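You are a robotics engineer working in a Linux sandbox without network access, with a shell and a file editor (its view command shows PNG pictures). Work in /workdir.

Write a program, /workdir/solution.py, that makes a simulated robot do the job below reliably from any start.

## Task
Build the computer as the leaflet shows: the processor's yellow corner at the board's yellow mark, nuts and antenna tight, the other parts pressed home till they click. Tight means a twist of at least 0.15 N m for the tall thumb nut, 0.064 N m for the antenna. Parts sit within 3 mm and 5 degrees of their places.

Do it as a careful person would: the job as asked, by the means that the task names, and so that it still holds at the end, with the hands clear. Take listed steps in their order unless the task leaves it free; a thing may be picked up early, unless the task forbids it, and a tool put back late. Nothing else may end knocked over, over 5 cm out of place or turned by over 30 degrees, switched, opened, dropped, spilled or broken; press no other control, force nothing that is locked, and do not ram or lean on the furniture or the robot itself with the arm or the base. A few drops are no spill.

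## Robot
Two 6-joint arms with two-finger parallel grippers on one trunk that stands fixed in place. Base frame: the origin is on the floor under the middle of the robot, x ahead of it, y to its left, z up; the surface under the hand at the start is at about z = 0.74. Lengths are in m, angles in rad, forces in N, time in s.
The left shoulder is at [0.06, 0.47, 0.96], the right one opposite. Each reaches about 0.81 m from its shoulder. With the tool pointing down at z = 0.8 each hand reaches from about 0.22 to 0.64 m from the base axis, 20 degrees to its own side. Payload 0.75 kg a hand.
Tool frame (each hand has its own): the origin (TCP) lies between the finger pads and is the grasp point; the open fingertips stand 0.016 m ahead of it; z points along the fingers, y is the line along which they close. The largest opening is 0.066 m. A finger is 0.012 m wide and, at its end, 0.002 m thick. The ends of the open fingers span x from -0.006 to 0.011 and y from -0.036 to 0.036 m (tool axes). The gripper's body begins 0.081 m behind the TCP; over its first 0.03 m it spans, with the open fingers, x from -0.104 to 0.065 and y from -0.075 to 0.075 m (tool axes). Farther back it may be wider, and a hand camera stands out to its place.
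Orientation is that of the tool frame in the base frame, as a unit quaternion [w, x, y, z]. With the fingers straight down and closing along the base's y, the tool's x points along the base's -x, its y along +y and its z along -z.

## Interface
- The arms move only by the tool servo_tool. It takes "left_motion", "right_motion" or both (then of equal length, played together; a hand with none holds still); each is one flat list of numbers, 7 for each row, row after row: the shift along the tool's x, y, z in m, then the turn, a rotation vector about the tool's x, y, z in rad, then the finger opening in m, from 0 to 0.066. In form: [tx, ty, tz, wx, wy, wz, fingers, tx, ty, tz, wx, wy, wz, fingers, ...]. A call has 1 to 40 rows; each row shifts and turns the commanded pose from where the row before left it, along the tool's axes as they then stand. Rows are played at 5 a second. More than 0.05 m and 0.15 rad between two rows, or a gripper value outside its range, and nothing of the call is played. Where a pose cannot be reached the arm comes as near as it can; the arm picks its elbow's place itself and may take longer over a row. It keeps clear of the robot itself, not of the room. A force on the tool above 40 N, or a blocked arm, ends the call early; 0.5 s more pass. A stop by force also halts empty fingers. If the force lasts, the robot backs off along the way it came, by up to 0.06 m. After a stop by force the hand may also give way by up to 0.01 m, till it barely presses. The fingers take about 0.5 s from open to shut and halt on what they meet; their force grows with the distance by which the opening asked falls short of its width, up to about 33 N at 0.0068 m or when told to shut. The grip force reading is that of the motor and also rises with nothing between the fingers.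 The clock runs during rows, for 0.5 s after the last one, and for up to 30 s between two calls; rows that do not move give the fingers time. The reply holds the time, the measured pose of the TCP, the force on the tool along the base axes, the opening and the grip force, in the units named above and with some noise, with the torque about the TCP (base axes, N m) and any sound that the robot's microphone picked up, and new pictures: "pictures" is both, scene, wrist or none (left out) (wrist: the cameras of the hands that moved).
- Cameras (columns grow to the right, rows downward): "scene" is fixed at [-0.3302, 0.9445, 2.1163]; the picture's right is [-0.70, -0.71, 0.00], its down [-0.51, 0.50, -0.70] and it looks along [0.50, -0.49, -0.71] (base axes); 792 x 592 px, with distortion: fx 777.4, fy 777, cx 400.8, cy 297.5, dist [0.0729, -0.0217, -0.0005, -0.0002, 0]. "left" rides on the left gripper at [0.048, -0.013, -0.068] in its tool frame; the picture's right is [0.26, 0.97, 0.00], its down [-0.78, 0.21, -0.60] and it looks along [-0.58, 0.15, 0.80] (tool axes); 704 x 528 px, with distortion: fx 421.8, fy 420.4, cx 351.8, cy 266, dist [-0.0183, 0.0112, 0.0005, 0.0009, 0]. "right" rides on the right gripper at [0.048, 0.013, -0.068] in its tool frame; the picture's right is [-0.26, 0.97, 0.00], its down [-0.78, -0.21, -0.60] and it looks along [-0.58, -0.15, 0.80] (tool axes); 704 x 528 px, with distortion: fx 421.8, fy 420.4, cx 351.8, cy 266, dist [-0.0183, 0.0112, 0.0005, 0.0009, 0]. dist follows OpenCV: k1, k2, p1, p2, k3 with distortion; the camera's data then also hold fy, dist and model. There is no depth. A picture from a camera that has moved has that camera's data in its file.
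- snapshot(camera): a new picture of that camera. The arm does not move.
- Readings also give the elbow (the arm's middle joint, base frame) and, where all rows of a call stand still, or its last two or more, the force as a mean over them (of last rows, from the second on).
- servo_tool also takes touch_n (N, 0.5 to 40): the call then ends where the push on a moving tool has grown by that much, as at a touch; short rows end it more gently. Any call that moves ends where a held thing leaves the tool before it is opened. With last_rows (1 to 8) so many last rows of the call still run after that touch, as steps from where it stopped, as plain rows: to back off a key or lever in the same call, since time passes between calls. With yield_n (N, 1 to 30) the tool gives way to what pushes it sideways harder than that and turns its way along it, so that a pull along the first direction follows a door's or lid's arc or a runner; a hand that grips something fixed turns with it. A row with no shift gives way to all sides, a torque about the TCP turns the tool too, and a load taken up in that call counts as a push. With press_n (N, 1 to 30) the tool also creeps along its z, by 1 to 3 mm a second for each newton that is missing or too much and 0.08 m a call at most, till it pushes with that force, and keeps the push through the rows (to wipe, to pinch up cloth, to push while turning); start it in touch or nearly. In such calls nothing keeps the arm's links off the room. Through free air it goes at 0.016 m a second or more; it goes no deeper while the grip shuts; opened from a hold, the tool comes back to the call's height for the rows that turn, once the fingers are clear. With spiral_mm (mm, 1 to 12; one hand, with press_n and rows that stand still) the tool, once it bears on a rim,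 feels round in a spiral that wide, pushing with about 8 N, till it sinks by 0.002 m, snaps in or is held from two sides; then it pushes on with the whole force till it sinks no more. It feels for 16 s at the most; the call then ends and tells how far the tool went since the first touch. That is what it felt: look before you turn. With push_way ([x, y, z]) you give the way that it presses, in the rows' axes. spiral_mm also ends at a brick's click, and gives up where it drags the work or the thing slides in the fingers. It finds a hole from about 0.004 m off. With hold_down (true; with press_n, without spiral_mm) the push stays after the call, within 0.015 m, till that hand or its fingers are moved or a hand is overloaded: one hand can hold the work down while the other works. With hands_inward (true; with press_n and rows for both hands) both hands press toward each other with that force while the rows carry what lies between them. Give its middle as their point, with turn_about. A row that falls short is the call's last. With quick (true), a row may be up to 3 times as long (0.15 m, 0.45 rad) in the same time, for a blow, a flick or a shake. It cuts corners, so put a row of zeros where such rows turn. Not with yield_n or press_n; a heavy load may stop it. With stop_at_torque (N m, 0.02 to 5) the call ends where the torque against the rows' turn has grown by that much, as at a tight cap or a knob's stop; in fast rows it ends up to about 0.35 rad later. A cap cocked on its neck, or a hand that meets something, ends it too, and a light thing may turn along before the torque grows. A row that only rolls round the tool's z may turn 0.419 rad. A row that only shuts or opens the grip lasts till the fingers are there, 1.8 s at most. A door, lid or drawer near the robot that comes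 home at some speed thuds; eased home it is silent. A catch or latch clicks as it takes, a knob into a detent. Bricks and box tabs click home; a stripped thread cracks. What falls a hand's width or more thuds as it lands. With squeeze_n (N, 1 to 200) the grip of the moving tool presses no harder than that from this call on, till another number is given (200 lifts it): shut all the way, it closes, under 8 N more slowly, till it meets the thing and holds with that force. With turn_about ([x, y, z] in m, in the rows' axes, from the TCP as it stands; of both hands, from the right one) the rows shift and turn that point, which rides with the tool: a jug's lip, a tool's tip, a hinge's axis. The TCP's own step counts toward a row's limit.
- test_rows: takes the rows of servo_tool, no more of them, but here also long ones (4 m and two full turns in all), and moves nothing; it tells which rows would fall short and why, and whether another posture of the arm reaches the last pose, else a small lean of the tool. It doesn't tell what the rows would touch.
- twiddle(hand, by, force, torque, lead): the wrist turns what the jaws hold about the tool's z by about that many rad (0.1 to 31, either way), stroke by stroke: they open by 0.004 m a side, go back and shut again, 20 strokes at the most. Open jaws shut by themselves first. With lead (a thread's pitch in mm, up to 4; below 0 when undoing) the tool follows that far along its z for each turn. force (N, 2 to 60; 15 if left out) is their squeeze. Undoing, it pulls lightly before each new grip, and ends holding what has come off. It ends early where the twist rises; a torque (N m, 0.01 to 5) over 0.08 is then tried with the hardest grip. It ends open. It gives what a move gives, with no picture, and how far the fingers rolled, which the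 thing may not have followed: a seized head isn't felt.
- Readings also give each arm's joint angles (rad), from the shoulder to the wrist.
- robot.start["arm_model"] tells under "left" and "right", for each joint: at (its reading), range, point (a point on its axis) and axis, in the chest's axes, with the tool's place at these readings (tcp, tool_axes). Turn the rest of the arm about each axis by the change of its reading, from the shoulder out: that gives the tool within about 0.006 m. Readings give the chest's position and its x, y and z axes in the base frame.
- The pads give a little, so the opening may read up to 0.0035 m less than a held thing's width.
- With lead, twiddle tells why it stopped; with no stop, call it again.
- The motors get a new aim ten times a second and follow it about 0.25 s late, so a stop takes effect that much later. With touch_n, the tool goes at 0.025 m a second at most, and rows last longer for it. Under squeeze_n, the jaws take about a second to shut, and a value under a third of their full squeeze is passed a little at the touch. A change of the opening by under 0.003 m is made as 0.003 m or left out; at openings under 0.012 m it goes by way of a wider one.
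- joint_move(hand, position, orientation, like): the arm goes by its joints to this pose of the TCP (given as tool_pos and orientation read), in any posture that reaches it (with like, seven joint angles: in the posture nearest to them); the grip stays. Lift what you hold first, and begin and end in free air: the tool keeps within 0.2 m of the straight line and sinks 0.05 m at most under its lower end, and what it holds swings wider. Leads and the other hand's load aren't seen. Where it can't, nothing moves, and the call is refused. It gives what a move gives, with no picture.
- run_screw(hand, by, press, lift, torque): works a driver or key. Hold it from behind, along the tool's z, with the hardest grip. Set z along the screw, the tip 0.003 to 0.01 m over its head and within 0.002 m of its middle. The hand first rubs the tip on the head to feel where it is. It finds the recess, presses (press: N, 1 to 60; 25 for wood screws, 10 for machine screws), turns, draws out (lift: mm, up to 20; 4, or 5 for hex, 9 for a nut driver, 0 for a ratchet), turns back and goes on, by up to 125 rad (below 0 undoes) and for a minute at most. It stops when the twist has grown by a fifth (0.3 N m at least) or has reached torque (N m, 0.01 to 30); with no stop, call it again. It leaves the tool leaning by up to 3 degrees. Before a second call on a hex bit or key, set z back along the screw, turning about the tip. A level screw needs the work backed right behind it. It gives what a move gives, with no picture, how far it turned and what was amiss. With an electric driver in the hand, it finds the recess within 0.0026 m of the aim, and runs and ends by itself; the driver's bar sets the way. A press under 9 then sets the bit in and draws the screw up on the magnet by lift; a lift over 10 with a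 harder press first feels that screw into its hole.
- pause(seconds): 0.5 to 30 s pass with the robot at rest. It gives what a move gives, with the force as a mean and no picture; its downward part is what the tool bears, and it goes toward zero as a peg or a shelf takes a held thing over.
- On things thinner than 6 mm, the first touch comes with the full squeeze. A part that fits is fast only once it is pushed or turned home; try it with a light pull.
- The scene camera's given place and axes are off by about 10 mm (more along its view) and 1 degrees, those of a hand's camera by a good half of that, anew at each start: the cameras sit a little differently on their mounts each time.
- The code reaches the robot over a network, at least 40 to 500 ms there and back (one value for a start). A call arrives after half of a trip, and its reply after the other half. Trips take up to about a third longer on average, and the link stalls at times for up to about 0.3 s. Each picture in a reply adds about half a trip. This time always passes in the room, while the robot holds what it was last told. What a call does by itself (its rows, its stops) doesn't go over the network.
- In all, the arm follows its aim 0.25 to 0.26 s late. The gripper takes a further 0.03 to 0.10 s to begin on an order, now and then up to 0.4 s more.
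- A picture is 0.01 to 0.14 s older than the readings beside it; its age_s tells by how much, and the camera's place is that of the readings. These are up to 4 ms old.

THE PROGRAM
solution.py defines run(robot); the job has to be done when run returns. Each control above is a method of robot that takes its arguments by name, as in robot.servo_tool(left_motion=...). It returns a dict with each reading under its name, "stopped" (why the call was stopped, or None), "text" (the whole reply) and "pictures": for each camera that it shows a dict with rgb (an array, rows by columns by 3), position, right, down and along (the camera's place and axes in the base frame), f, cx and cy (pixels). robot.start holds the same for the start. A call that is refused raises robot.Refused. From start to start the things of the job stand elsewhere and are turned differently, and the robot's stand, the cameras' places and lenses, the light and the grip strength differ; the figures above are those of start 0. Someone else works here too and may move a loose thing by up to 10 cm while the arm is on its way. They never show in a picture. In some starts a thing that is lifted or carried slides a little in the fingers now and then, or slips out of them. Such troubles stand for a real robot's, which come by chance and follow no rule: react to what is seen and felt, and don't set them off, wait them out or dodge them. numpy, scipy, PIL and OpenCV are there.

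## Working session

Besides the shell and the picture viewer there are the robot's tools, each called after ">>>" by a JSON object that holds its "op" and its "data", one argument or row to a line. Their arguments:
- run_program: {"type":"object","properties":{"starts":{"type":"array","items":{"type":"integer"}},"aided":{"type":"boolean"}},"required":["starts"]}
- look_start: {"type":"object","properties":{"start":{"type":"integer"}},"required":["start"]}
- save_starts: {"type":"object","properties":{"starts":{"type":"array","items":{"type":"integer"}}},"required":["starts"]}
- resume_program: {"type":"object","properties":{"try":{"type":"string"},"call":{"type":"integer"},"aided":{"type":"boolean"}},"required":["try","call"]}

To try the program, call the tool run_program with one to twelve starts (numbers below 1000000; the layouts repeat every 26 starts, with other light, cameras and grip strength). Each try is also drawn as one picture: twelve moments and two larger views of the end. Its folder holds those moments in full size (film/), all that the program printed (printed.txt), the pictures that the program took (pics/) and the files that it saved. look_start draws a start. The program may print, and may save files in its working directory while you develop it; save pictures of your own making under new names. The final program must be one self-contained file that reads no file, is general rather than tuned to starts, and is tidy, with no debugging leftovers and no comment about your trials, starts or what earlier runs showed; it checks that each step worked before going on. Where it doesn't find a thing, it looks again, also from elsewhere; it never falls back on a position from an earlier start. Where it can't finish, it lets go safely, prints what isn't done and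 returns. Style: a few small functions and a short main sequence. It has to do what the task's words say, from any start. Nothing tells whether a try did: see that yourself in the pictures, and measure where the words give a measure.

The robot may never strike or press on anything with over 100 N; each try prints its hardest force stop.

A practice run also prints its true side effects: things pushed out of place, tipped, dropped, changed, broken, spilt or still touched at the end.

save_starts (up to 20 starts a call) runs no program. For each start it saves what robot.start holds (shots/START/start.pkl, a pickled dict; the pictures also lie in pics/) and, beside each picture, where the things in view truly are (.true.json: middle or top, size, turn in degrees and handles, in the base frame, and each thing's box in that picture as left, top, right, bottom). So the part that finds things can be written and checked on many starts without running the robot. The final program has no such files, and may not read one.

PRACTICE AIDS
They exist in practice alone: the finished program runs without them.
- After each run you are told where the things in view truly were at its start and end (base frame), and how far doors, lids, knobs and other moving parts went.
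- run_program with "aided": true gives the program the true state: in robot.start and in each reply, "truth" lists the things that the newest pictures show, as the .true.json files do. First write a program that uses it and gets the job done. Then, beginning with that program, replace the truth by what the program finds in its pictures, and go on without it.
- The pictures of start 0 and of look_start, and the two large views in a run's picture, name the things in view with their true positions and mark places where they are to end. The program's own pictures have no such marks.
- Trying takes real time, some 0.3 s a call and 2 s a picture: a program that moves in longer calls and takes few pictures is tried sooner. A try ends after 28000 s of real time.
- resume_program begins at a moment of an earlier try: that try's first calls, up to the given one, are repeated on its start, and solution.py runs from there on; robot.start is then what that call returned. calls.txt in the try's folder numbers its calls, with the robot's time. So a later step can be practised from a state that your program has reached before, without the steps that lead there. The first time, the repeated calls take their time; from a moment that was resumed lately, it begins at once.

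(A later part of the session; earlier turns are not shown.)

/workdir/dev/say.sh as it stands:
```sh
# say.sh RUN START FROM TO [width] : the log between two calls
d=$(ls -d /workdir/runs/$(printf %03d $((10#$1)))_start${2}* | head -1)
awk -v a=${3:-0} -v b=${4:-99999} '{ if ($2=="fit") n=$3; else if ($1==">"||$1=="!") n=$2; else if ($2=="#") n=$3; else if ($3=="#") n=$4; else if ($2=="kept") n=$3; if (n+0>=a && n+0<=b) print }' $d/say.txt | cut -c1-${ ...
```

>>> {"op": "run_program", "data": {
  "starts": [43,45,48,51,53,54,55,57,58,61,63,64],
  "aided": true
}}

```text
start 43: the program ran to its end; ended at 1769 s after 936 calls; force stops 0; side effects: none; picture: runs/046_start43/film.png
truly, at the start (base frame, m): processor middle [0.567, 0.31, 0.759], turned -113.0 degrees; cooler middle [0.77, 0.352, 0.754], turned -76.0 degrees; tall thumb nut middle [0.495, 0.499, 0.76], turned -104.0 degrees; tall thumb nut middle [0.601, 0.446, 0.76], turned -93.0 degrees; cooler fan middle [0.659, 0.387, 0.748], turned -83.0 degrees; red memory stick middle [0.368, 0.349, 0.763], turned -64.0 degrees; white memory stick middle [0.352, 0.383, 0.763], turned -64.0 degrees; white memory stick middle [0.385, 0.315, 0.763], turned -64.0 degrees; red memory stick middle [0.401, 0.28, 0.763], turned -64.0 degrees; graphics card middle [0.661, -0.257, 0.782], turned -89.0 degrees; sound card middle [0.611, -0.259, 0.773], turned -89.0 degrees; teal drive middle [0.524, -0.132, 0.794], turned -90.0 degrees; teal drive middle [0.524, -0.18, 0.794], turned -90.0 degrees; purple heat sink middle [0.378, -0.305, 0.748], turned -125.0 degrees; yellow flash stick middle [0.299, -0.091, 0.77], turned -67.0 degrees; antenna middle [0.322, -0.146, 0.801], turned -67.0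 degrees
truly, at the end (base frame, m): cooler middle [0.442, 0.098, 0.783], turned -90.0 degrees; tall thumb nut middle [0.488, 0.098, 0.793], turned 104.0 degrees; tall thumb nut middle [0.396, 0.097, 0.793], turned -169.0 degrees; cooler fan middle [0.442, 0.098, 0.805], turned -180.0 degrees; red memory stick middle [0.439, 0.178, 0.778], turned -90.0 degrees; white memory stick middle [0.439, 0.155, 0.778], turned 90.0 degrees; white memory stick middle [0.44, 0.039, 0.778], turned 91.0 degrees; red memory stick middle [0.44, 0.016, 0.778], turned 91.0 degrees; graphics card middle [0.339, 0.117, 0.798], turned -89.0 degrees; sound card middle [0.292, 0.132, 0.789], turned -90.0 degrees; teal drive middle [0.462, -0.07, 0.801], turned -90.0 degrees; teal drive middle [0.462, -0.039, 0.801], turned -90.0 degrees; purple heat sink middle [0.32, 0.001, 0.768], turned 90.0 degrees; yellow flash stick middle [0.362, -0.058, 0.777], turned -90.0 degrees; antenna middle [0.302, -0.058, 0.808], turned -41.0 degrees; memory holder middle [0.371, 0.335, 0.75], turned -64.0 degrees
The computer is built.
calls 936 pictures 228 clock 1769.3 cpu 120

start 45: the program ran to its end; ended at 1984 s after 994 calls; force stops 0; side effects: none; picture: runs/046_start45/film.png
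truly, at the start (base frame, m): processor middle [0.607, 0.332, 0.759], turned -111.0 degrees; cooler middle [0.661, 0.439, 0.754], turned -95.0 degrees; tall thumb nut middle [0.447, 0.55, 0.76], turned -80.0 degrees; tall thumb nut middle [0.499, 0.495, 0.76], turned -82.0 degrees; cooler fan middle [0.641, 0.553, 0.748], turned -74.0 degrees; red memory stick middle [0.45, 0.37, 0.763], turned -89.0 degrees; white memory stick middle [0.449, 0.408, 0.763], turned -89.0 degrees; white memory stick middle [0.451, 0.332, 0.763], turned -89.0 degrees; red memory stick middle [0.452, 0.294, 0.763], turned -89.0 degrees; graphics card middle [0.653, -0.232, 0.782], turned -86.0 degrees; sound card middle [0.604, -0.236, 0.773], turned -86.0 degrees; teal drive middle [0.503, -0.093, 0.794], turned -86.0 degrees; teal drive middle [0.507, -0.141, 0.794], turned -86.0 degrees; purple heat sink middle [0.516, -0.226, 0.748], turned -111.0 degrees; yellow flash stick middle [0.351, -0.112, 0.77], turned -105.0 degrees; antenna middle [0.336, -0.17, 0.801], turned -105.0 degrees
truly, at the end (base frame, m): cooler middle [0.434, 0.146, 0.783], turned -89.0 degrees; tall thumb nut middle [0.388, 0.146, 0.793], turned -177.0 degrees; tall thumb nut middle [0.48, 0.147, 0.793], turned -122.0 degrees; cooler fan middle [0.434, 0.146, 0.805], turned -88.0 degrees; red memory stick middle [0.431, 0.227, 0.778], turned -89.0 degrees; white memory stick middle [0.431, 0.204, 0.779], turned -89.0 degrees; white memory stick middle [0.433, 0.088, 0.778], turned 91.0 degrees; red memory stick middle [0.433, 0.065, 0.778], turned 91.0 degrees; graphics card middle [0.331, 0.165, 0.798], turned -89.0 degrees; sound card middle [0.283, 0.18, 0.788], turned -89.0 degrees; teal drive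 middle [0.456, 0.011, 0.801], turned -89.0 degrees; teal drive middle [0.457, -0.02, 0.801], turned -89.0 degrees; purple heat sink middle [0.314, 0.048, 0.768], turned -90.0 degrees; yellow flash stick middle [0.356, -0.01, 0.777], turned -89.0 degrees; antenna middle [0.296, -0.011, 0.808], turned -86.0 degrees; memory holder middle [0.442, 0.352, 0.75], turned -88.0 degrees
270 mishap I have lost the thumb nut
753 mishap I have lost the heat sink
The computer is built.
calls 994 pictures 241 clock 1984.1 cpu 121

start 48: the program ran to its end; ended at 1813 s after 991 calls; force stops 1, the hardest at 40 N; side effects: none; picture: runs/046_start48/film.png
truly, at the start (base frame, m): processor middle [0.71, 0.331, 0.759], turned -108.0 degrees; cooler middle [0.663, 0.423, 0.754], turned -87.0 degrees; tall thumb nut middle [0.574, 0.395, 0.76], turned -112.0 degrees; tall thumb nut middle [0.558, 0.442, 0.76], turned -125.0 degrees; cooler fan middle [0.747, 0.512, 0.748], turned -117.0 degrees; red memory stick middle [0.42, 0.388, 0.763], turned -88.0 degrees; white memory stick middle [0.418, 0.426, 0.763], turned -88.0 degrees; white memory stick middle [0.421, 0.35, 0.763], turned -88.0 degrees; red memory stick middle [0.422, 0.312, 0.763], turned -88.0 degrees; graphics card middle [0.682, -0.178, 0.782], turned -105.0 degrees; sound card middle [0.635, -0.165, 0.773], turned -105.0 degrees; teal drive middle [0.523, -0.123, 0.794], turned -99.0 degrees; teal drive middle [0.515, -0.171, 0.794], turned -99.0 degrees; purple heat sink middle [0.457, -0.258, 0.748], turned -103.0 degrees; yellow flash stick middle [0.327, -0.058, 0.77], turned -105.0 degrees; antenna middle [0.311, -0.116, 0.801], turned -105.0 degrees
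truly, at the end (base frame, m): cooler middle [0.422, 0.145, 0.783], turned -89.0 degrees; tall thumb nut middle [0.377, 0.144, 0.793], turned -156.0 degrees; tall thumb nut middle [0.469, 0.145, 0.793], turned -166.0 degrees; cooler fan middle [0.422, 0.145, 0.805], turned 180.0 degrees; red memory stick middle [0.42, 0.226, 0.778], turned -89.0 degrees; white memory stick middle [0.42, 0.203, 0.778], turned -89.0 degrees; white memory stick middle [0.421, 0.087, 0.778], turned 91.0 degrees; red memory stick middle [0.422, 0.064, 0.778], turned 91.0 degrees; graphics card middle [0.32, 0.164, 0.798], turned -89.0 degrees; sound card middle [0.272, 0.179, 0.788], turned -89.0 degrees; teal drive middle [0.444, 0.009, 0.801], turned -89.0 degrees; teal drive middle [0.445, -0.022, 0.801], turned -89.0 degrees; purple heat sink middle [0.302, 0.048, 0.768], turned -90.0 degrees; yellow flash stick middle [0.345, -0.011, 0.777], turned -90.0 degrees; antenna middle [0.285, -0.012, 0.808], turned -84.0 degrees; memory holder middle [0.418, 0.369, 0.75], turned -87.0 degrees
The computer is built.
calls 991 pictures 239 clock 1813.4 cpu 120

start 51: the program ran to its end; ended at 1948 s after 999 calls; force stops 0; side effects: none; picture: runs/046_start51/film.png
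truly, at the start (base frame, m): processor middle [0.721, 0.279, 0.759], turned -81.0 degrees; cooler middle [0.711, 0.415, 0.754], turned -81.0 degrees; tall thumb nut middle [0.627, 0.5, 0.76], turned -80.0 degrees; tall thumb nut middle [0.408, 0.51, 0.76], turned -83.0 degrees; cooler fan middle [0.712, 0.507, 0.748], turned -99.0 degrees; red memory stick middle [0.52, 0.387, 0.763], turned -99.0 degrees; white memory stick middle [0.526, 0.425, 0.763], turned -99.0 degrees; white memory stick middle [0.514, 0.35, 0.763], turned -99.0 degrees; red memory stick middle [0.509, 0.312, 0.763], turned -99.0 degrees; graphics card middle [0.673, -0.222, 0.782], turned -72.0 degrees; sound card middle [0.626, -0.237, 0.773], turned -72.0 degrees; teal drive middle [0.508, -0.119, 0.794], turned -82.0 degrees; teal drive middle [0.515, -0.166, 0.794], turned -82.0 degrees; purple heat sink middle [0.392, -0.167, 0.748], turned -123.0 degrees; yellow flash stick middle [0.296, -0.053, 0.77], turned -76.0 degrees; antenna middle [0.31, -0.111, 0.801], turned -76.0 degrees
truly, at the end (base frame, m): cooler middle [0.431, 0.147, 0.783], turned -90.0 degrees; tall thumb nut middle [0.385, 0.146, 0.793], turned -90.0 degrees; tall thumb nut middle [0.477, 0.148, 0.793], turned -39.0 degrees; cooler fan middle [0.431, 0.147, 0.805], turned -179.0 degrees; red memory stick middle [0.428, 0.228, 0.778], turned -89.0 degrees; white memory stick middle [0.428, 0.205, 0.778], turned -89.0 degrees; white memory stick middle [0.43, 0.089, 0.778], turned -89.0 degrees; red memory stick middle [0.43, 0.066, 0.778], turned -89.0 degrees; graphics card middle [0.328, 0.166, 0.798], turned -89.0 degrees; sound card middle [0.28, 0.181, 0.788], turned -89.0 degrees; teal drive middle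 [0.453, 0.011, 0.801], turned -89.0 degrees; teal drive middle [0.453, -0.02, 0.801], turned -89.0 degrees; purple heat sink middle [0.31, 0.049, 0.768], turned -89.0 degrees; yellow flash stick middle [0.353, -0.009, 0.777], turned -89.0 degrees; antenna middle [0.293, -0.01, 0.808], turned -84.0 degrees; memory holder middle [0.51, 0.372, 0.75], turned -98.0 degrees
The computer is built.
calls 999 pictures 244 clock 1948.2 cpu 113

start 53: the program ran to its end; ended at 2085 s after 955 calls; force stops 0; side effects: none; picture: runs/046_start53/film.png
truly, at the start (base frame, m): processor middle [0.682, 0.311, 0.759], turned -102.0 degrees; cooler middle [0.678, 0.437, 0.754], turned -90.0 degrees; tall thumb nut middle [0.57, 0.554, 0.76], turned -60.0 degrees; tall thumb nut middle [0.396, 0.415, 0.76], turned -106.0 degrees; cooler fan middle [0.643, 0.566, 0.748], turned -106.0 degrees; red memory stick middle [0.517, 0.412, 0.763], turned -84.0 degrees; white memory stick middle [0.513, 0.45, 0.763], turned -84.0 degrees; white memory stick middle [0.521, 0.374, 0.763], turned -84.0 degrees; red memory stick middle [0.525, 0.337, 0.763], turned -84.0 degrees; graphics card middle [0.67, -0.21, 0.782], turned -94.0 degrees; sound card middle [0.621, -0.207, 0.773], turned -94.0 degrees; teal drive middle [0.506, -0.12, 0.794], turned -90.0 degrees; teal drive middle [0.506, -0.168, 0.794], turned -90.0 degrees; purple heat sink middle [0.544, -0.268, 0.748], turned -66.0 degrees; yellow flash stick middle [0.379, -0.154, 0.77], turned -117.0 degrees; antenna middle [0.352, -0.208, 0.801], turned -117.0 degrees
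truly, at the end (base frame, m): cooler middle [0.412, 0.146, 0.783], turned -89.0 degrees; tall thumb nut middle [0.367, 0.144, 0.793], turned -147.0 degrees; tall thumb nut middle [0.459, 0.146, 0.793], turned -164.0 degrees; cooler fan middle [0.412, 0.146, 0.805], turned -88.0 degrees; red memory stick middle [0.41, 0.226, 0.778], turned -89.0 degrees; white memory stick middle [0.41, 0.203, 0.779], turned -89.0 degrees; white memory stick middle [0.412, 0.087, 0.778], turned -89.0 degrees; red memory stick middle [0.412, 0.064, 0.778], turned -89.0 degrees; graphics card middle [0.31, 0.164, 0.798], turned -89.0 degrees; sound card middle [0.262, 0.179, 0.788], turned -89.0 degrees; teal drive middle [0.435, 0.009, 0.801], turned -90.0 degrees; teal drive middle [0.435, -0.022, 0.801], turned -90.0 degrees; purple heat sink middle [0.292, 0.048, 0.768], turned -89.0 degrees; yellow flash stick middle [0.335, -0.011, 0.777], turned -89.0 degrees; antenna middle [0.275, -0.012, 0.808], turned -52.0 degrees; memory holder middle [0.513, 0.394, 0.75], turned -84.0 degrees
263 mishap I have lost the thumb nut
The computer is built.
calls 955 pictures 229 clock 2084.9 cpu 114

start 54: the program ran to its end; ended at 2082 s after 1005 calls; force stops 0; side effects: none; picture: runs/046_start54/film.png
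truly, at the start (base frame, m): processor middle [0.622, 0.287, 0.759], turned -73.0 degrees; cooler middle [0.738, 0.363, 0.754], turned -84.0 degrees; tall thumb nut middle [0.508, 0.501, 0.76], turned -90.0 degrees; tall thumb nut middle [0.632, 0.463, 0.76], turned -102.0 degrees; cooler fan middle [0.745, 0.471, 0.748], turned -59.0 degrees; red memory stick middle [0.463, 0.364, 0.763], turned -80.0 degrees; white memory stick middle [0.456, 0.401, 0.763], turned -80.0 degrees; white memory stick middle [0.47, 0.326, 0.763], turned -80.0 degrees; red memory stick middle [0.477, 0.289, 0.763], turned -80.0 degrees; graphics card middle [0.704, -0.275, 0.782], turned -101.0 degrees; sound card middle [0.655, -0.266, 0.773], turned -101.0 degrees; teal drive middle [0.544, -0.157, 0.794], turned -94.0 degrees; teal drive middle [0.541, -0.205, 0.794], turned -94.0 degrees; purple heat sink middle [0.554, -0.337, 0.748], turned -123.0 degrees; yellow flash stick middle [0.327, -0.081, 0.77], turned -95.0 degrees; antenna middle [0.321, -0.141, 0.801], turned -95.0 degrees
truly, at the end (base frame, m): cooler middle [0.453, 0.103, 0.783], turned -90.0 degrees; tall thumb nut middle [0.5, 0.102, 0.793], turned 129.0 degrees; tall thumb nut middle [0.408, 0.102, 0.793], turned -151.0 degrees; cooler fan middle [0.453, 0.103, 0.805], turned 180.0 degrees; red memory stick middle [0.452, 0.183, 0.778], turned -90.0 degrees; white memory stick middle [0.452, 0.16, 0.778], turned -90.0 degrees; white memory stick middle [0.452, 0.044, 0.778], turned 91.0 degrees; red memory stick middle [0.452, 0.021, 0.778], turned 91.0 degrees; graphics card middle [0.351, 0.122, 0.798], turned -90.0 degrees; sound card middle [0.303, 0.137, 0.788], turned -90.0 degrees; teal drive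 middle [0.474, -0.065, 0.801], turned -90.0 degrees; teal drive middle [0.474, -0.034, 0.801], turned -90.0 degrees; purple heat sink middle [0.332, 0.006, 0.768], turned -90.0 degrees; yellow flash stick middle [0.374, -0.053, 0.777], turned -90.0 degrees; antenna middle [0.314, -0.053, 0.808], turned -89.0 degrees; memory holder middle [0.46, 0.347, 0.75], turned -80.0 degrees
The computer is built.
calls 1005 pictures 244 clock 2082.1 cpu 117

start 55: the program ran to its end; ended at 501 s after 246 calls; force stops 0; side effects: none; picture: runs/046_start55/film.png
truly, at the start (base frame, m): processor middle [0.555, 0.218, 0.759], turned -108.0 degrees; cooler middle [0.77, 0.279, 0.754], turned -56.0 degrees; tall thumb nut middle [0.589, 0.304, 0.76], turned -99.0 degrees; tall thumb nut middle [0.542, 0.294, 0.76], turned -79.0 degrees; cooler fan middle [0.704, 0.435, 0.748], turned -96.0 degrees; red memory stick middle [0.408, 0.284, 0.763], turned -80.0 degrees; white memory stick middle [0.401, 0.322, 0.763], turned -80.0 degrees; white memory stick middle [0.415, 0.247, 0.763], turned -80.0 degrees; red memory stick middle [0.421, 0.209, 0.763], turned -80.0 degrees; graphics card middle [0.658, -0.27, 0.782], turned -77.0 degrees; sound card middle [0.61, -0.281, 0.773], turned -77.0 degrees; teal drive middle [0.497, -0.225, 0.794], turned -96.0 degrees; teal drive middle [0.492, -0.272, 0.794], turned -96.0 degrees; purple heat sink middle [0.511, -0.366, 0.748], turned -80.0 degrees; yellow flash stick middle [0.315, -0.142, 0.77], turned -65.0 degrees; antenna middle [0.34, -0.196, 0.801], turned -65.0 degrees
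truly, at the end (base frame, m): processor middle [0.404, 0.052, 0.766], turned -90.0 degrees; cooler middle [0.812, 0.277, 0.754], turned -60.0 degrees; tall thumb nut middle [0.589, 0.304, 0.76], turned -99.0 degrees; tall thumb nut middle [0.542, 0.294, 0.76], turned -79.0 degrees; cooler fan middle [0.704, 0.435, 0.748], turned -96.0 degrees; red memory stick middle [0.408, 0.284, 0.763], turned -80.0 degrees; white memory stick middle [0.401, 0.322, 0.763], turned -80.0 degrees; white memory stick middle [0.415, 0.247, 0.763], turned -80.0 degrees; red memory stick middle [0.421, 0.209, 0.763], turned -80.0 degrees; graphics card middle [0.658, -0.27, 0.782], turned -77.0 degrees; sound card middle [0.61, -0.281, 0.773], turned -77.0 degrees; teal drive middle [0.497, -0.225, 0.794], turned -96.0 degrees; teal drive middle [0.492, -0.272, 0.794], turned -96.0 degrees; purple heat sink middle [0.511, -0.366, 0.748], turned -80.0 degrees; yellow flash stick middle [0.309, -0.169, 0.77], turned -52.0 degrees; antenna middle [0.346, -0.216, 0.801], turned -52.0 degrees
105 mishap the fingers have missed the processor
166 mishap the fingers have missed the cooler
175 mishap the left arm does not reach its aim
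189 mishap the fingers have missed the cooler
211 mishap the fingers have missed the cooler
216 mishap I cannot reach the cooler
239 mishap I cannot reach the cooler
SKIP cooler I cannot reach the cooler
Stopped: I cannot reach the cooler
Not done: cooler, thumb nut, thumb nut, fan, white memory stick, white memory stick, red memory stick, red memory stick, drive, drive, flash stick, heat sink, antenna, graphics card, sound card
calls 246 pictures 54 clock 501.3 cpu 151

start 57: the program ran to its end; ended at 1940 s after 994 calls; force stops 2, the hardest at 40 N; side effects: none; picture: runs/046_start57/film.png
truly, at the start (base frame, m): processor middle [0.622, 0.237, 0.759], turned -98.0 degrees; cooler middle [0.645, 0.319, 0.754], turned -98.0 degrees; tall thumb nut middle [0.558, 0.421, 0.76], turned -73.0 degrees; tall thumb nut middle [0.463, 0.436, 0.76], turned -96.0 degrees; cooler fan middle [0.693, 0.409, 0.748], turned -101.0 degrees; red memory stick middle [0.474, 0.307, 0.763], turned -96.0 degrees; white memory stick middle [0.478, 0.345, 0.763], turned -96.0 degrees; white memory stick middle [0.47, 0.269, 0.763], turned -96.0 degrees; red memory stick middle [0.466, 0.231, 0.763], turned -96.0 degrees; graphics card middle [0.663, -0.276, 0.782], turned -66.0 degrees; sound card middle [0.618, -0.297, 0.773], turned -66.0 degrees; teal drive middle [0.488, -0.222, 0.794], turned -92.0 degrees; teal drive middle [0.487, -0.27, 0.794], turned -92.0 degrees; purple heat sink middle [0.486, -0.335, 0.748], turned -79.0 degrees; yellow flash stick middle [0.378, -0.192, 0.77], turned -70.0 degrees; antenna middle [0.398, -0.249, 0.801], turned -70.0 degrees
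truly, at the end (base frame, m): cooler middle [0.391, 0.046, 0.783], turned -89.0 degrees; tall thumb nut middle [0.346, 0.045, 0.793], turned -147.0 degrees; tall thumb nut middle [0.438, 0.046, 0.793], turned -78.0 degrees; cooler fan middle [0.391, 0.046, 0.805], turned -89.0 degrees; red memory stick middle [0.389, 0.127, 0.778], turned -89.0 degrees; white memory stick middle [0.389, 0.104, 0.778], turned -89.0 degrees; white memory stick middle [0.39, -0.012, 0.778], turned 91.0 degrees; red memory stick middle [0.391, -0.035, 0.778], turned 91.0 degrees; graphics card middle [0.289, 0.064, 0.798], turned -89.0 degrees; sound card middle [0.596, -0.296, 0.779], turned -68.0 degrees; teal drive middle [0.413, -0.09, 0.801], turned -89.0 degrees; teal drive middle [0.414, -0.121, 0.801], turned -89.0 degrees; purple heat sink middle [0.271, -0.052, 0.768], turned -89.0 degrees; yellow flash stick middle [0.314, -0.111, 0.778], turned -88.0 degrees; antenna middle [0.254, -0.111, 0.808], turned -134.0 degrees; memory holder middle [0.469, 0.291, 0.75], turned -96.0 degrees
928 mishap the right arm does not reach its aim
938 mishap the right arm does not get through
946 mishap the right arm does not get through
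954 mishap the right arm does not get through
962 mishap the right arm does not get through
970 mishap the right arm does not get through
SKIP sound card the right arm does not get through
Not done: sound card
calls 994 pictures 224 clock 1939.9 cpu 110

start 58: the program ran to its end; ended at 1937 s after 946 calls; force stops 0; side effects: none; picture: runs/046_start58/film.png
truly, at the start (base frame, m): processor middle [0.645, 0.212, 0.759], turned -108.0 degrees; cooler middle [0.605, 0.324, 0.754], turned -96.0 degrees; tall thumb nut middle [0.641, 0.413, 0.76], turned -113.0 degrees; tall thumb nut middle [0.49, 0.41, 0.76], turned -116.0 degrees; cooler fan middle [0.594, 0.478, 0.748], turned -100.0 degrees; red memory stick middle [0.422, 0.313, 0.763], turned -85.0 degrees; white memory stick middle [0.419, 0.351, 0.763], turned -85.0 degrees; white memory stick middle [0.426, 0.276, 0.763], turned -85.0 degrees; red memory stick middle [0.429, 0.238, 0.763], turned -85.0 degrees; graphics card middle [0.67, -0.311, 0.782], turned -93.0 degrees; sound card middle [0.621, -0.308, 0.773], turned -93.0 degrees; teal drive middle [0.515, -0.223, 0.794], turned -72.0 degrees; teal drive middle [0.53, -0.268, 0.794], turned -72.0 degrees; purple heat sink middle [0.476, -0.349, 0.748], turned -92.0 degrees; yellow flash stick middle [0.38, -0.195, 0.77], turned -58.0 degrees; antenna middle [0.412, -0.246, 0.801], turned -58.0 degrees
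truly, at the end (base frame, m): cooler middle [0.393, 0.041, 0.783], turned -90.0 degrees; tall thumb nut middle [0.348, 0.04, 0.793], turned -67.0 degrees; tall thumb nut middle [0.44, 0.04, 0.793], turned -40.0 degrees; cooler fan middle [0.393, 0.041, 0.805], turned -89.0 degrees; red memory stick middle [0.392, 0.121, 0.778], turned -90.0 degrees; white memory stick middle [0.392, 0.098, 0.778], turned -90.0 degrees; white memory stick middle [0.393, -0.018, 0.779], turned 91.0 degrees; red memory stick middle [0.392, -0.041, 0.778], turned 91.0 degrees; graphics card middle [0.292, 0.06, 0.798], turned -90.0 degrees; sound card middle [0.244, 0.075, 0.788], turned -90.0 degrees; teal drive middle [0.415, -0.096, 0.801], turned -90.0 degrees; teal drive middle [0.415, -0.127, 0.801], turned -90.0 degrees; purple heat sink middle [0.273, -0.056, 0.768], turned -89.0 degrees; yellow flash stick middle [0.315, -0.115, 0.778], turned -90.0 degrees; antenna middle [0.255, -0.115, 0.808], turned -105.0 degrees; memory holder middle [0.418, 0.298, 0.75], turned -84.0 degrees
276 mishap I have lost the thumb nut
The computer is built.
calls 946 pictures 227 clock 1937.0 cpu 118

start 61: the program ran to its end; ended at 1840 s after 953 calls; force stops 0; side effects: none; picture: runs/046_start61/film.png
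truly, at the start (base frame, m): processor middle [0.73, 0.291, 0.759], turned -88.0 degrees; cooler middle [0.789, 0.381, 0.754], turned -78.0 degrees; tall thumb nut middle [0.484, 0.494, 0.76], turned -85.0 degrees; tall thumb nut middle [0.46, 0.424, 0.76], turned -92.0 degrees; cooler fan middle [0.679, 0.48, 0.748], turned -78.0 degrees; red memory stick middle [0.564, 0.346, 0.763], turned -91.0 degrees; white memory stick middle [0.564, 0.384, 0.763], turned -91.0 degrees; white memory stick middle [0.563, 0.308, 0.763], turned -91.0 degrees; red memory stick middle [0.563, 0.27, 0.763], turned -91.0 degrees; graphics card middle [0.698, -0.264, 0.782], turned -84.0 degrees; sound card middle [0.648, -0.269, 0.773], turned -84.0 degrees; teal drive middle [0.551, -0.159, 0.794], turned -96.0 degrees; teal drive middle [0.546, -0.206, 0.794], turned -96.0 degrees; purple heat sink middle [0.558, -0.299, 0.748], turned -97.0 degrees; yellow flash stick middle [0.351, -0.155, 0.77], turned -73.0 degrees; antenna middle [0.368, -0.213, 0.801], turned -73.0 degrees
truly, at the end (base frame, m): cooler middle [0.456, 0.095, 0.783], turned -90.0 degrees; tall thumb nut middle [0.502, 0.095, 0.793], turned 148.0 degrees; tall thumb nut middle [0.41, 0.094, 0.793], turned 177.0 degrees; cooler fan middle [0.456, 0.095, 0.805], turned -89.0 degrees; red memory stick middle [0.454, 0.175, 0.778], turned -89.0 degrees; white memory stick middle [0.454, 0.152, 0.778], turned -90.0 degrees; white memory stick middle [0.455, 0.036, 0.778], turned -89.0 degrees; red memory stick middle [0.455, 0.013, 0.778], turned -89.0 degrees; graphics card middle [0.354, 0.113, 0.798], turned -89.0 degrees; sound card middle [0.306, 0.128, 0.788], turned -89.0 degrees; teal drive middle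 [0.478, -0.073, 0.801], turned -89.0 degrees; teal drive middle [0.478, -0.042, 0.801], turned -89.0 degrees; purple heat sink middle [0.335, -0.003, 0.768], turned -90.0 degrees; yellow flash stick middle [0.378, -0.062, 0.777], turned -90.0 degrees; antenna middle [0.318, -0.062, 0.808], turned -56.0 degrees; antenna holder middle [0.357, -0.187, 0.751], turned -73.0 degrees
147 mishap I have lost the thumb nut
The computer is built.
calls 953 pictures 231 clock 1840.4 cpu 114

start 63: the program ran to its end; ended at 1847 s after 973 calls; force stops 0; side effects: none; picture: runs/046_start63/film.png
truly, at the start (base frame, m): processor middle [0.573, 0.242, 0.759], turned -92.0 degrees; cooler middle [0.609, 0.324, 0.754], turned -77.0 degrees; tall thumb nut middle [0.467, 0.442, 0.76], turned -88.0 degrees; tall thumb nut middle [0.499, 0.392, 0.76], turned -86.0 degrees; cooler fan middle [0.703, 0.437, 0.748], turned -92.0 degrees; red memory stick middle [0.45, 0.298, 0.763], turned -91.0 degrees; white memory stick middle [0.451, 0.336, 0.763], turned -91.0 degrees; white memory stick middle [0.45, 0.26, 0.763], turned -91.0 degrees; red memory stick middle [0.449, 0.222, 0.763], turned -91.0 degrees; graphics card middle [0.682, -0.328, 0.782], turned -91.0 degrees; sound card middle [0.633, -0.327, 0.773], turned -91.0 degrees; teal drive middle [0.513, -0.224, 0.794], turned -84.0 degrees; teal drive middle [0.518, -0.271, 0.794], turned -84.0 degrees; purple heat sink middle [0.397, -0.284, 0.748], turned -91.0 degrees; yellow flash stick middle [0.365, -0.158, 0.77], turned -90.0 degrees; antenna middle [0.365, -0.218, 0.801], turned -90.0 degrees
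truly, at the end (base frame, m): cooler middle [0.403, 0.046, 0.783], turned -90.0 degrees; tall thumb nut middle [0.358, 0.045, 0.793], turned -161.0 degrees; tall thumb nut middle [0.45, 0.045, 0.793], turned -79.0 degrees; cooler fan middle [0.403, 0.046, 0.805], turned -89.0 degrees; red memory stick middle [0.402, 0.126, 0.778], turned -89.0 degrees; white memory stick middle [0.402, 0.103, 0.778], turned -90.0 degrees; white memory stick middle [0.403, -0.013, 0.778], turned 91.0 degrees; red memory stick middle [0.403, -0.036, 0.778], turned 91.0 degrees; graphics card middle [0.302, 0.064, 0.798], turned -90.0 degrees; sound card middle [0.254, 0.079, 0.788], turned -90.0 degrees; teal drive middle [0.425, -0.091, 0.801], turned -89.0 degrees; teal drive middle [0.425, -0.122, 0.801], turned -89.0 degrees; purple heat sink middle [0.283, -0.052, 0.768], turned -89.0 degrees; yellow flash stick middle [0.325, -0.11, 0.777], turned -87.0 degrees; antenna middle [0.265, -0.111, 0.808], turned -114.0 degrees; memory holder middle [0.445, 0.284, 0.75], turned -90.0 degrees
170 mishap I have lost the thumb nut
The computer is built.
calls 973 pictures 228 clock 1846.7 cpu 110

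start 64: the program ran to its end; ended at 1829 s after 1020 calls; force stops 0; side effects: none; picture: runs/046_start64/film.png
truly, at the start (base frame, m): processor middle [0.588, 0.275, 0.759], turned -104.0 degrees; cooler middle [0.762, 0.348, 0.754], turned -55.0 degrees; tall thumb nut middle [0.643, 0.406, 0.76], turned -60.0 degrees; tall thumb nut middle [0.557, 0.491, 0.76], turned -92.0 degrees; cooler fan middle [0.687, 0.505, 0.748], turned -119.0 degrees; red memory stick middle [0.425, 0.344, 0.763], turned -67.0 degrees; white memory stick middle [0.41, 0.38, 0.763], turned -67.0 degrees; white memory stick middle [0.44, 0.309, 0.763], turned -67.0 degrees; red memory stick middle [0.455, 0.274, 0.763], turned -67.0 degrees; graphics card middle [0.68, -0.238, 0.782], turned -104.0 degrees; sound card middle [0.632, -0.226, 0.773], turned -104.0 degrees; teal drive middle [0.508, -0.173, 0.794], turned -79.0 degrees; teal drive middle [0.516, -0.221, 0.794], turned -79.0 degrees; purple heat sink middle [0.509, -0.292, 0.748], turned -74.0 degrees; yellow flash stick middle [0.397, -0.186, 0.77], turned -111.0 degrees; antenna middle [0.376, -0.242, 0.801], turned -111.0 degrees
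truly, at the end (base frame, m): cooler middle [0.44, 0.093, 0.783], turned -90.0 degrees; tall thumb nut middle [0.395, 0.092, 0.793], turned -175.0 degrees; tall thumb nut middle [0.487, 0.092, 0.793], turned -141.0 degrees; cooler fan middle [0.44, 0.093, 0.805], turned 179.0 degrees; red memory stick middle [0.439, 0.173, 0.778], turned -90.0 degrees; white memory stick middle [0.439, 0.15, 0.778], turned -90.0 degrees; white memory stick middle [0.439, 0.034, 0.778], turned 90.0 degrees; red memory stick middle [0.439, 0.011, 0.779], turned 90.0 degrees; graphics card middle [0.339, 0.112, 0.798], turned -90.0 degrees; sound card middle [0.291, 0.128, 0.788], turned -90.0 degrees; teal drive middle [0.461, -0.044, 0.801], turned -90.0 degrees; teal drive middle [0.461, -0.075, 0.801], turned -90.0 degrees; purple heat sink middle [0.319, -0.003, 0.768], turned -90.0 degrees; yellow flash stick middle [0.361, -0.062, 0.777], turned -90.0 degrees; antenna middle [0.301, -0.062, 0.808], turned -104.0 degrees; memory holder middle [0.426, 0.33, 0.75], turned -67.0 degrees
The computer is built.
calls 1020 pictures 255 clock 1829.1 cpu 117
```

```bash
cd /workdir; bash dev/say.sh 046 55 85 220 170 | grep -v " 0.0 0 u" | grep -v "recognise" | grep -v "fit.*\(board\|processor\)" | head -90
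```

```text
   . slid board [-0.  -1.6  0.1  0.  -0.   0.1] from home [-173.6   19.6   -0.4    0.    -0.    -4.3]
== kept 88 drawn  t 168.8
   . ===== processor
   . plan [  0.5   0.   21.7   0.  -10.    0. ] 0.0 [-0.49  0.81  1.27  0.06  0.87 -0.28] [-0.94  0.81  1.26  0.19  0.97 -1.12]
   . left travel [0.556 0.22  0.81 ] spare 0.007 2
   . at grip [-1.1  0.1 -0.6 -0.1 -0.2 -0.3]
narrow # 102 p [556.7 219.8 780.9] lag [ 0.  4. -1. -1.  0.  0.] F [-9.9  5.5  1.2] gap 35.7
   . on ledge [-0.9 -0.7 -1.4  0.2 -0.1 -0.3]
shut # 105 p [556.9 219.2 780.2] lag [ 0. 11.  5.  1.  2.  2.] F [ 2.3 -0.4  8.1] gap 0.0
105 mishap the fingers have missed the processor
== kept 105 mishap  t 194.7
   . plan [  0.5   0.   21.7   0.  -10.    0. ] 0.0 [-0.49  0.81  1.28  0.05  0.87 -0.28] [-0.94  0.81  1.26  0.19  0.96 -1.12]
   . left travel [0.556 0.22  0.811] spare 0.0081 1
   . at grip [-1.   1.1  0.3 -0.1 -0.4  0. ]
narrow # 121 p [559.6 228.8 780.2] lag [-0.  5. -1.  0. -2.  2.] F [-7.9  5.2  1.8] gap 35.7
   . on ledge [ 1.3 -0.2  1.   0.1  0.3 -0.2]
shut # 124 p [557.2 228.2 777.1] lag [-1.  8. -2.  3.  0.  0.] F [-0.1  0.3  3.9] gap 32.7
haul # 125 p [555.4 228.7 782.8] lag [ -1. -38.  -1.   5.   1.   1.] F [ 2.9 -2.7 -7.3] gap 32.7
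haul # 126 p [557.  228.9 789.6] lag [ -1. -37.   0.   1.  -3.   2.] F [ 7.4 -3.6 -6.3] gap 32.7
haul # 127 p [557.7 228.5 801.7] lag [ -1. -35.  -3.  -4.   1.   4.] F [ 4.6 -1.8 -6.8] gap 32.7
haul # 128 p [555.5 228.1 813.6] lag [ -0. -30. -11.   1.   2.   4.] F [-1.9  0.4 -6.9] gap 32.7
== kept 128 picked processor t 227.0
   . left travel [0.406 0.051 0.812] spare 0.0069 2
   . watch 29
   . right travel [ 0.466 -0.06   0.9  ] spare 0.007 1
   . right travel [ 0.466 -0.06   0.9  ] spare 0.007 1
  > 131 [ 1.9  1.  28.6  0.2 -0.4  0.4] [ 2.   1.  27.4  1.7  0.4  1. ] 0.69 F [ 0.7 -2.   3. ] true z 50 [ 0.9  0.3 -1.2] 1
  > 133 [-0.4 -0.9  8.   0.2  0.1  0.3] [-0.7 -0.7  7.7  0.4  0.3  0.4] 0.56 F [ 2.6 -2.5  4.5] true z 31 [ 1.1 -0.3 -1. ] 1
  > 138 [ 1.1  0.6  5.8  0.4 -0.  -0.2] [ 1.5  0.2  5.9  0.2 -0.6  0. ] 0.5 F [ 3.2 -5.2 -4.4] true z 29 [ 1.2 -0.3 -0.8] 2
  > 144 [-0.7  0.7 -0.1  0.   0.1  0.6] [-0.8  1.1 -0.3  0.4  0.7  0.6] 0.59 F [-2.1  2.5  7.1] true z 23 [ 1.1 -0.6 -1.9] 1
press 5 # 145 p [404.1  52.  783.6] lag [ -2. -17.  11.   1. -10.   5.] F [  7.8 -10.8  -1.2] gap 32.7
  > 146 [-0.4  0.5 -0.4  0.1  0.4  0.6] [-0.3  0.5 -0.3  0.3  0.2  0.4] 0.63 F [ 6.3 -9.8 -1.7] true z 23 [ 0.5 -0.1 -1. ] 1
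  > 150 [-0.5  0.5 -0.1  0.2  0.2  0.7] [-0.8  0.3 -0.5  1.3  0.9  0.7] 0.72 F [-0.2 -0.2 -6.1] true z 23 [ 1.   0.1 -1.1] 0
== kept 150 placed processor t 264.3
   . ===== cooler
   . right travel [ 0.3  -0.46  1.02] spare 0.007 1
   . move cooler 4.2326 [  0.   30.9  32.5 -35.2 -35.2 -84.9] 16.0 [-32.7  23.1   0.   -0.    0.   24. ]
   . left travel [0.751 0.304 0.813] spare 0.006 2
   . fit 154 left cooler 0.72 621 u 1.8 [-1.  -0.3 -0.4  0.  -0.  -0.7]
   . fit 156 left cooler 0.72 900 u 4.6 [ 0.4 -1.6 -0.7 -0.2  0.1 -0.1]
   . at grip [-11.5   2.5  -7.1  -0.6  -1.    0.5]
shut # 166 p [754.6 301.9 782. ] lag [ 1.  4. -7.  7.  6. -4.] F [-5.8  0.7  3.2] gap 0.0
166 mishap the fingers have missed the cooler
== kept 166 mishap  t 292.9
   . move cooler 4.4082 [  0.   32.2  31.9 -39.  -39.  -83.7] 16.0 [-32.7  23.1   0.   -0.    0.   24. ]
   . left travel [0.751 0.304 0.812] spare 0.0062 1
   . fit 173 left cooler 0.13 589 u 0.9 [-0.2  0.2 -0.6  0.   0.  -0. ]
   . fit 173 left cooler 0.8 715 u 4.3 [ 28.2 -19.   -0.1  -0.1   0.  -10.4]
   . fit 175 left cooler 0.83 546 u 2.3 [-0.5  0.9 -0.6 -0.   0.1 -0.2]
175 mishap the left arm does not reach its aim
== kept 175 mishap  t 306.7
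   . move cooler 5.8492 [-60.2   0.   18.4   0.  -50.    0. ] -25.0 [-15.3  47.6   0.    0.   -0.  -30. ]
   . left travel [0.748 0.26  0.812] spare 0.0074 2
   . fit 183 left cooler 0.66 434 u 2.9 [ 2.4  1.4  2.5 -0.  -0.2  0.4]
   . fit 185 left cooler 0.57 697 u 3.4 [-1.6 -0.3 -0.2  0.  -0.   0.1]
   . fit 185 left cooler 0.59 698 u 0.5 [-1.9 -0.2 -0.1  0.   0.   0.1]
   . at grip [ 0.2 -0.  -0.6 -0.   0.  -0. ]
shut # 189 p [748.5 257.9 759.1] lag [ -0.  -1.  14.  19.  -1. -14.] F [-6.9  3.3  4.5] gap 0.0
189 mishap the fingers have missed the cooler
== kept 189 mishap  t 331.2
   . move cooler 5.813 [-60.2   0.   18.4   0.  -50.    0. ] -25.0 [-15.3  47.6   0.    0.   -0.  -30. ]
   . left travel [0.747 0.26  0.812] spare 0.0069 1
   . fit 196 left cooler 0.18 690 u 2.1 [ 0.6  0.8  0.8 -0.  -0.1  0.1]
   . fit 196 left cooler 0.7 699 u 1.8 [ 7.5 -5.8  0.1 -0.1  0.   6. ]
   . fit 198 left cooler 0.58 484 u 1.5 [ 0.1  0.6  0.4 -0.  -0.   0.1]
   . fit 198 left cooler 0.6 484 u 0.9 [-0.9  0.6  0.4 -0.  -0.   0.1]
   . at grip [-52.4  -6.1 -31.1   1.7  -4.2  -1.6]
shut # 211 p [768.7 247.6 817. ] lag [  0.  -5.  -6. -10.   1.  13.] F [14.6 -6.9 -3.2] gap 0.0
211 mishap the fingers have missed the cooler
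== kept 211 mishap  t 367.0
216 mishap I cannot reach the cooler
== kept 216 mishap  t 374.8
   . left travel [0.689 0.266 0.994] spare 0.007 1
```

```bash
cd /workdir && bash dev/say.sh 046 57 885 950 230 | grep -v " fit " | head -60; grep -n "force" runs/046_start48/say.txt runs/046_start57/say.txt | cut -c1-250
```

```text
   . at grip [-1.1  0.8  1.3 -0.3 -0.1  0. ]
shut # 896 p [ 602.7 -289.9  795.7] lag [-0.  5. -2. -1.  3.  3.] F [0.2 0.5 2.9] gap 7.2
haul # 897 p [ 600.6 -290.6  800.5] lag [ -1. -39.  -1.   2.  -1.   5.] F [16.8  6.  -5.4] gap 7.2
haul # 898 p [ 603.5 -289.3  810.3] lag [ -2. -35.   0.   2.  -1.   8.] F [24.7  6.6 -4.3] gap 7.2
haul # 899 p [ 602.3 -289.8  816.8] lag [ -1. -33. -14.  -2.  15.  10.] F [ 6.9  3.  -6.5] gap 7.0
haul # 900 p [ 600.7 -290.1  830.9] lag [ -1. -36. -11.  -3.   2.  10.] F [-2.1 -0.6 -7.4] gap 7.0
== kept 900 picked sound card t 1688.8
   . right travel [0.247 0.086 0.841] spare 0.004 4
   . watch 20
   . left travel [0.355 0.208 0.952] spare 0.007 1
   . left travel [0.355 0.208 0.952] spare 0.007 1
  > 904 [ 1.  -4.4 30.3 -0.7 -1.  -0.1] [ 0.9 -9.6 29.  -4.7 -1.3 -0.5] 0.83 F [0.8 1.1 3.5] true z 44 [5.7 3.3 1.9] 2
  > 906 [-0.7 -1.   9.5 -0.4 -0.1  0.4] [ 0.5 -1.8  9.9 -1.  -1.5  0. ] 0.64 F [ 5.1 14.8 -1.1] true z 24 [6.1 2.1 2.8] 3
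  > 911 [-0.2 -0.4 10.2  0.2  0.  -0.2] [ 0.1 -0.1 10.4  0.3 -0.1 -0.3] 0.75 F [ 1.6  2.4 -2.9] true z 23 [6.5 2.1 2.4] 5
  > 917 [ 1.2  1.1 10.5  0.5 -0.5  0.3] [ 1.   0.9  8.8  2.4 -0.3  0.5] 0.66 F [ -5.2 -20.8  16.7] true z 20 [6.2 2.1 1.7] 7
  ! 918 servo_tool {'press_n': 9, 'spiral_mm': 2.0, 'push_way': [0.259374569534861, -0.017178051381597247, 0.9656240196004514]} None ['the right tool went since the first touch: [-0.0009, -0.0009, -0.0014]']
  > 920 [ 0.1 -0.6  7.7  2.1 -0.3  1.2] [ 0.9  9.3  5.  11.2 -0.8  1.6] 0.64 F [-0.6 -1.9  8.9] true z 15 [ 6.8  5.1 -1.6] 11
press 5 # 921 p [248.2  89.2 818.8] lag [-0. 27. -2. -1.  8.  2.] F [ -4.5 -16.6  13.5] gap 7.0
press 11 # 922 p [248.7  87.7 818. ] lag [-0. 43.  0. -1.  3.  5.] F [ -6.3 -16.6  19.2] gap 7.0
press 17 # 923 p [249.1  87.2 817.5] lag [ 0. 58.  3. -1.  3.  3.] F [ 3.   7.8 31.7] gap 7.2
press 22 # 924 p [249.1  87.2 817.6] lag [-0. 71.  8. -3.  1.  5.] F [ -8.4 -23.9  29.1] gap 7.2
  ! 925 servo_tool {} stopped in row 4 (right hand): the force on the tool passed its limit at 40 N (the readings are from after the stop); the commanded pose is now the measured one []
press 27 # 925 p [248.8  87.1 817.2] lag [0. 0. 0. 0. 0. 0.] F [-2.6 -9.5 -1.1] gap 7.2
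  ! 926 servo_tool {} stopped in row 24 (right hand): the force on the tool passed its limit at 40 N (the readings are from after the stop); the commanded pose is now the measured one []
press 32 # 926 p [249.   87.  817.2] lag [0. 0. 0. 0. 0. 0.] F [-4.1 -9.5 -0.9] gap 7.0
  > 928 [ 1.3 -1.9  7.1 -0.3 -0.1  0.1] [ 0.3  5.7 12.8  7.9  0.8 -0.1] 0.55 F [ 3.1  7.6 -6.2] true z 20 [5.6 6.1 2.5] 12
928 mishap the right arm does not reach its aim
== kept 928 mishap  t 1762.4
   . left travel [0.3  0.46 1.02] spare 0.007 1
   . right travel [0.247 0.087 0.841] spare 0.0055 1
   . right travel [0.247 0.087 0.841] spare 0.0057 2
   . right travel [0.247 0.087 0.841] spare 0.0055 2
938 mishap the right arm does not get through
== kept 938 mishap  t 1792.5
   . right travel [0.247 0.087 0.841] spare 0.0055 2
   . right travel [0.247 0.087 0.841] spare 0.0055 2
   . right travel [0.247 0.087 0.841] spare 0.0059 2
946 mishap the right arm does not get through
== kept 946 mishap  t 1817.1
   . right travel [0.247 0.087 0.841] spare 0.0055 2
   . right travel [0.247 0.087 0.841] spare 0.0056 2
   . right travel [0.247 0.087 0.841] spare 0.0055 2
954 mishap the right arm does not get through
runs/046_start48/say.txt:514:  ! 449 servo_tool {} stopped in row 1 (left hand): the force on the tool passed its limit at 40 N (the readings are from after the stop); the commanded pose is now the measured one []
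runs/046_start57/say.txt:1064:  ! 925 servo_tool {} stopped in row 4 (right hand): the force on the tool passed its limit at 40 N (the readings are from after the stop); the commanded pose is now the measured one []
runs/046_start57/say.txt:1066:  ! 926 servo_tool {} stopped in row 24 (right hand): the force on the tool passed its limit at 40 N (the readings are from after the stop); the commanded pose is now the measured one []
```

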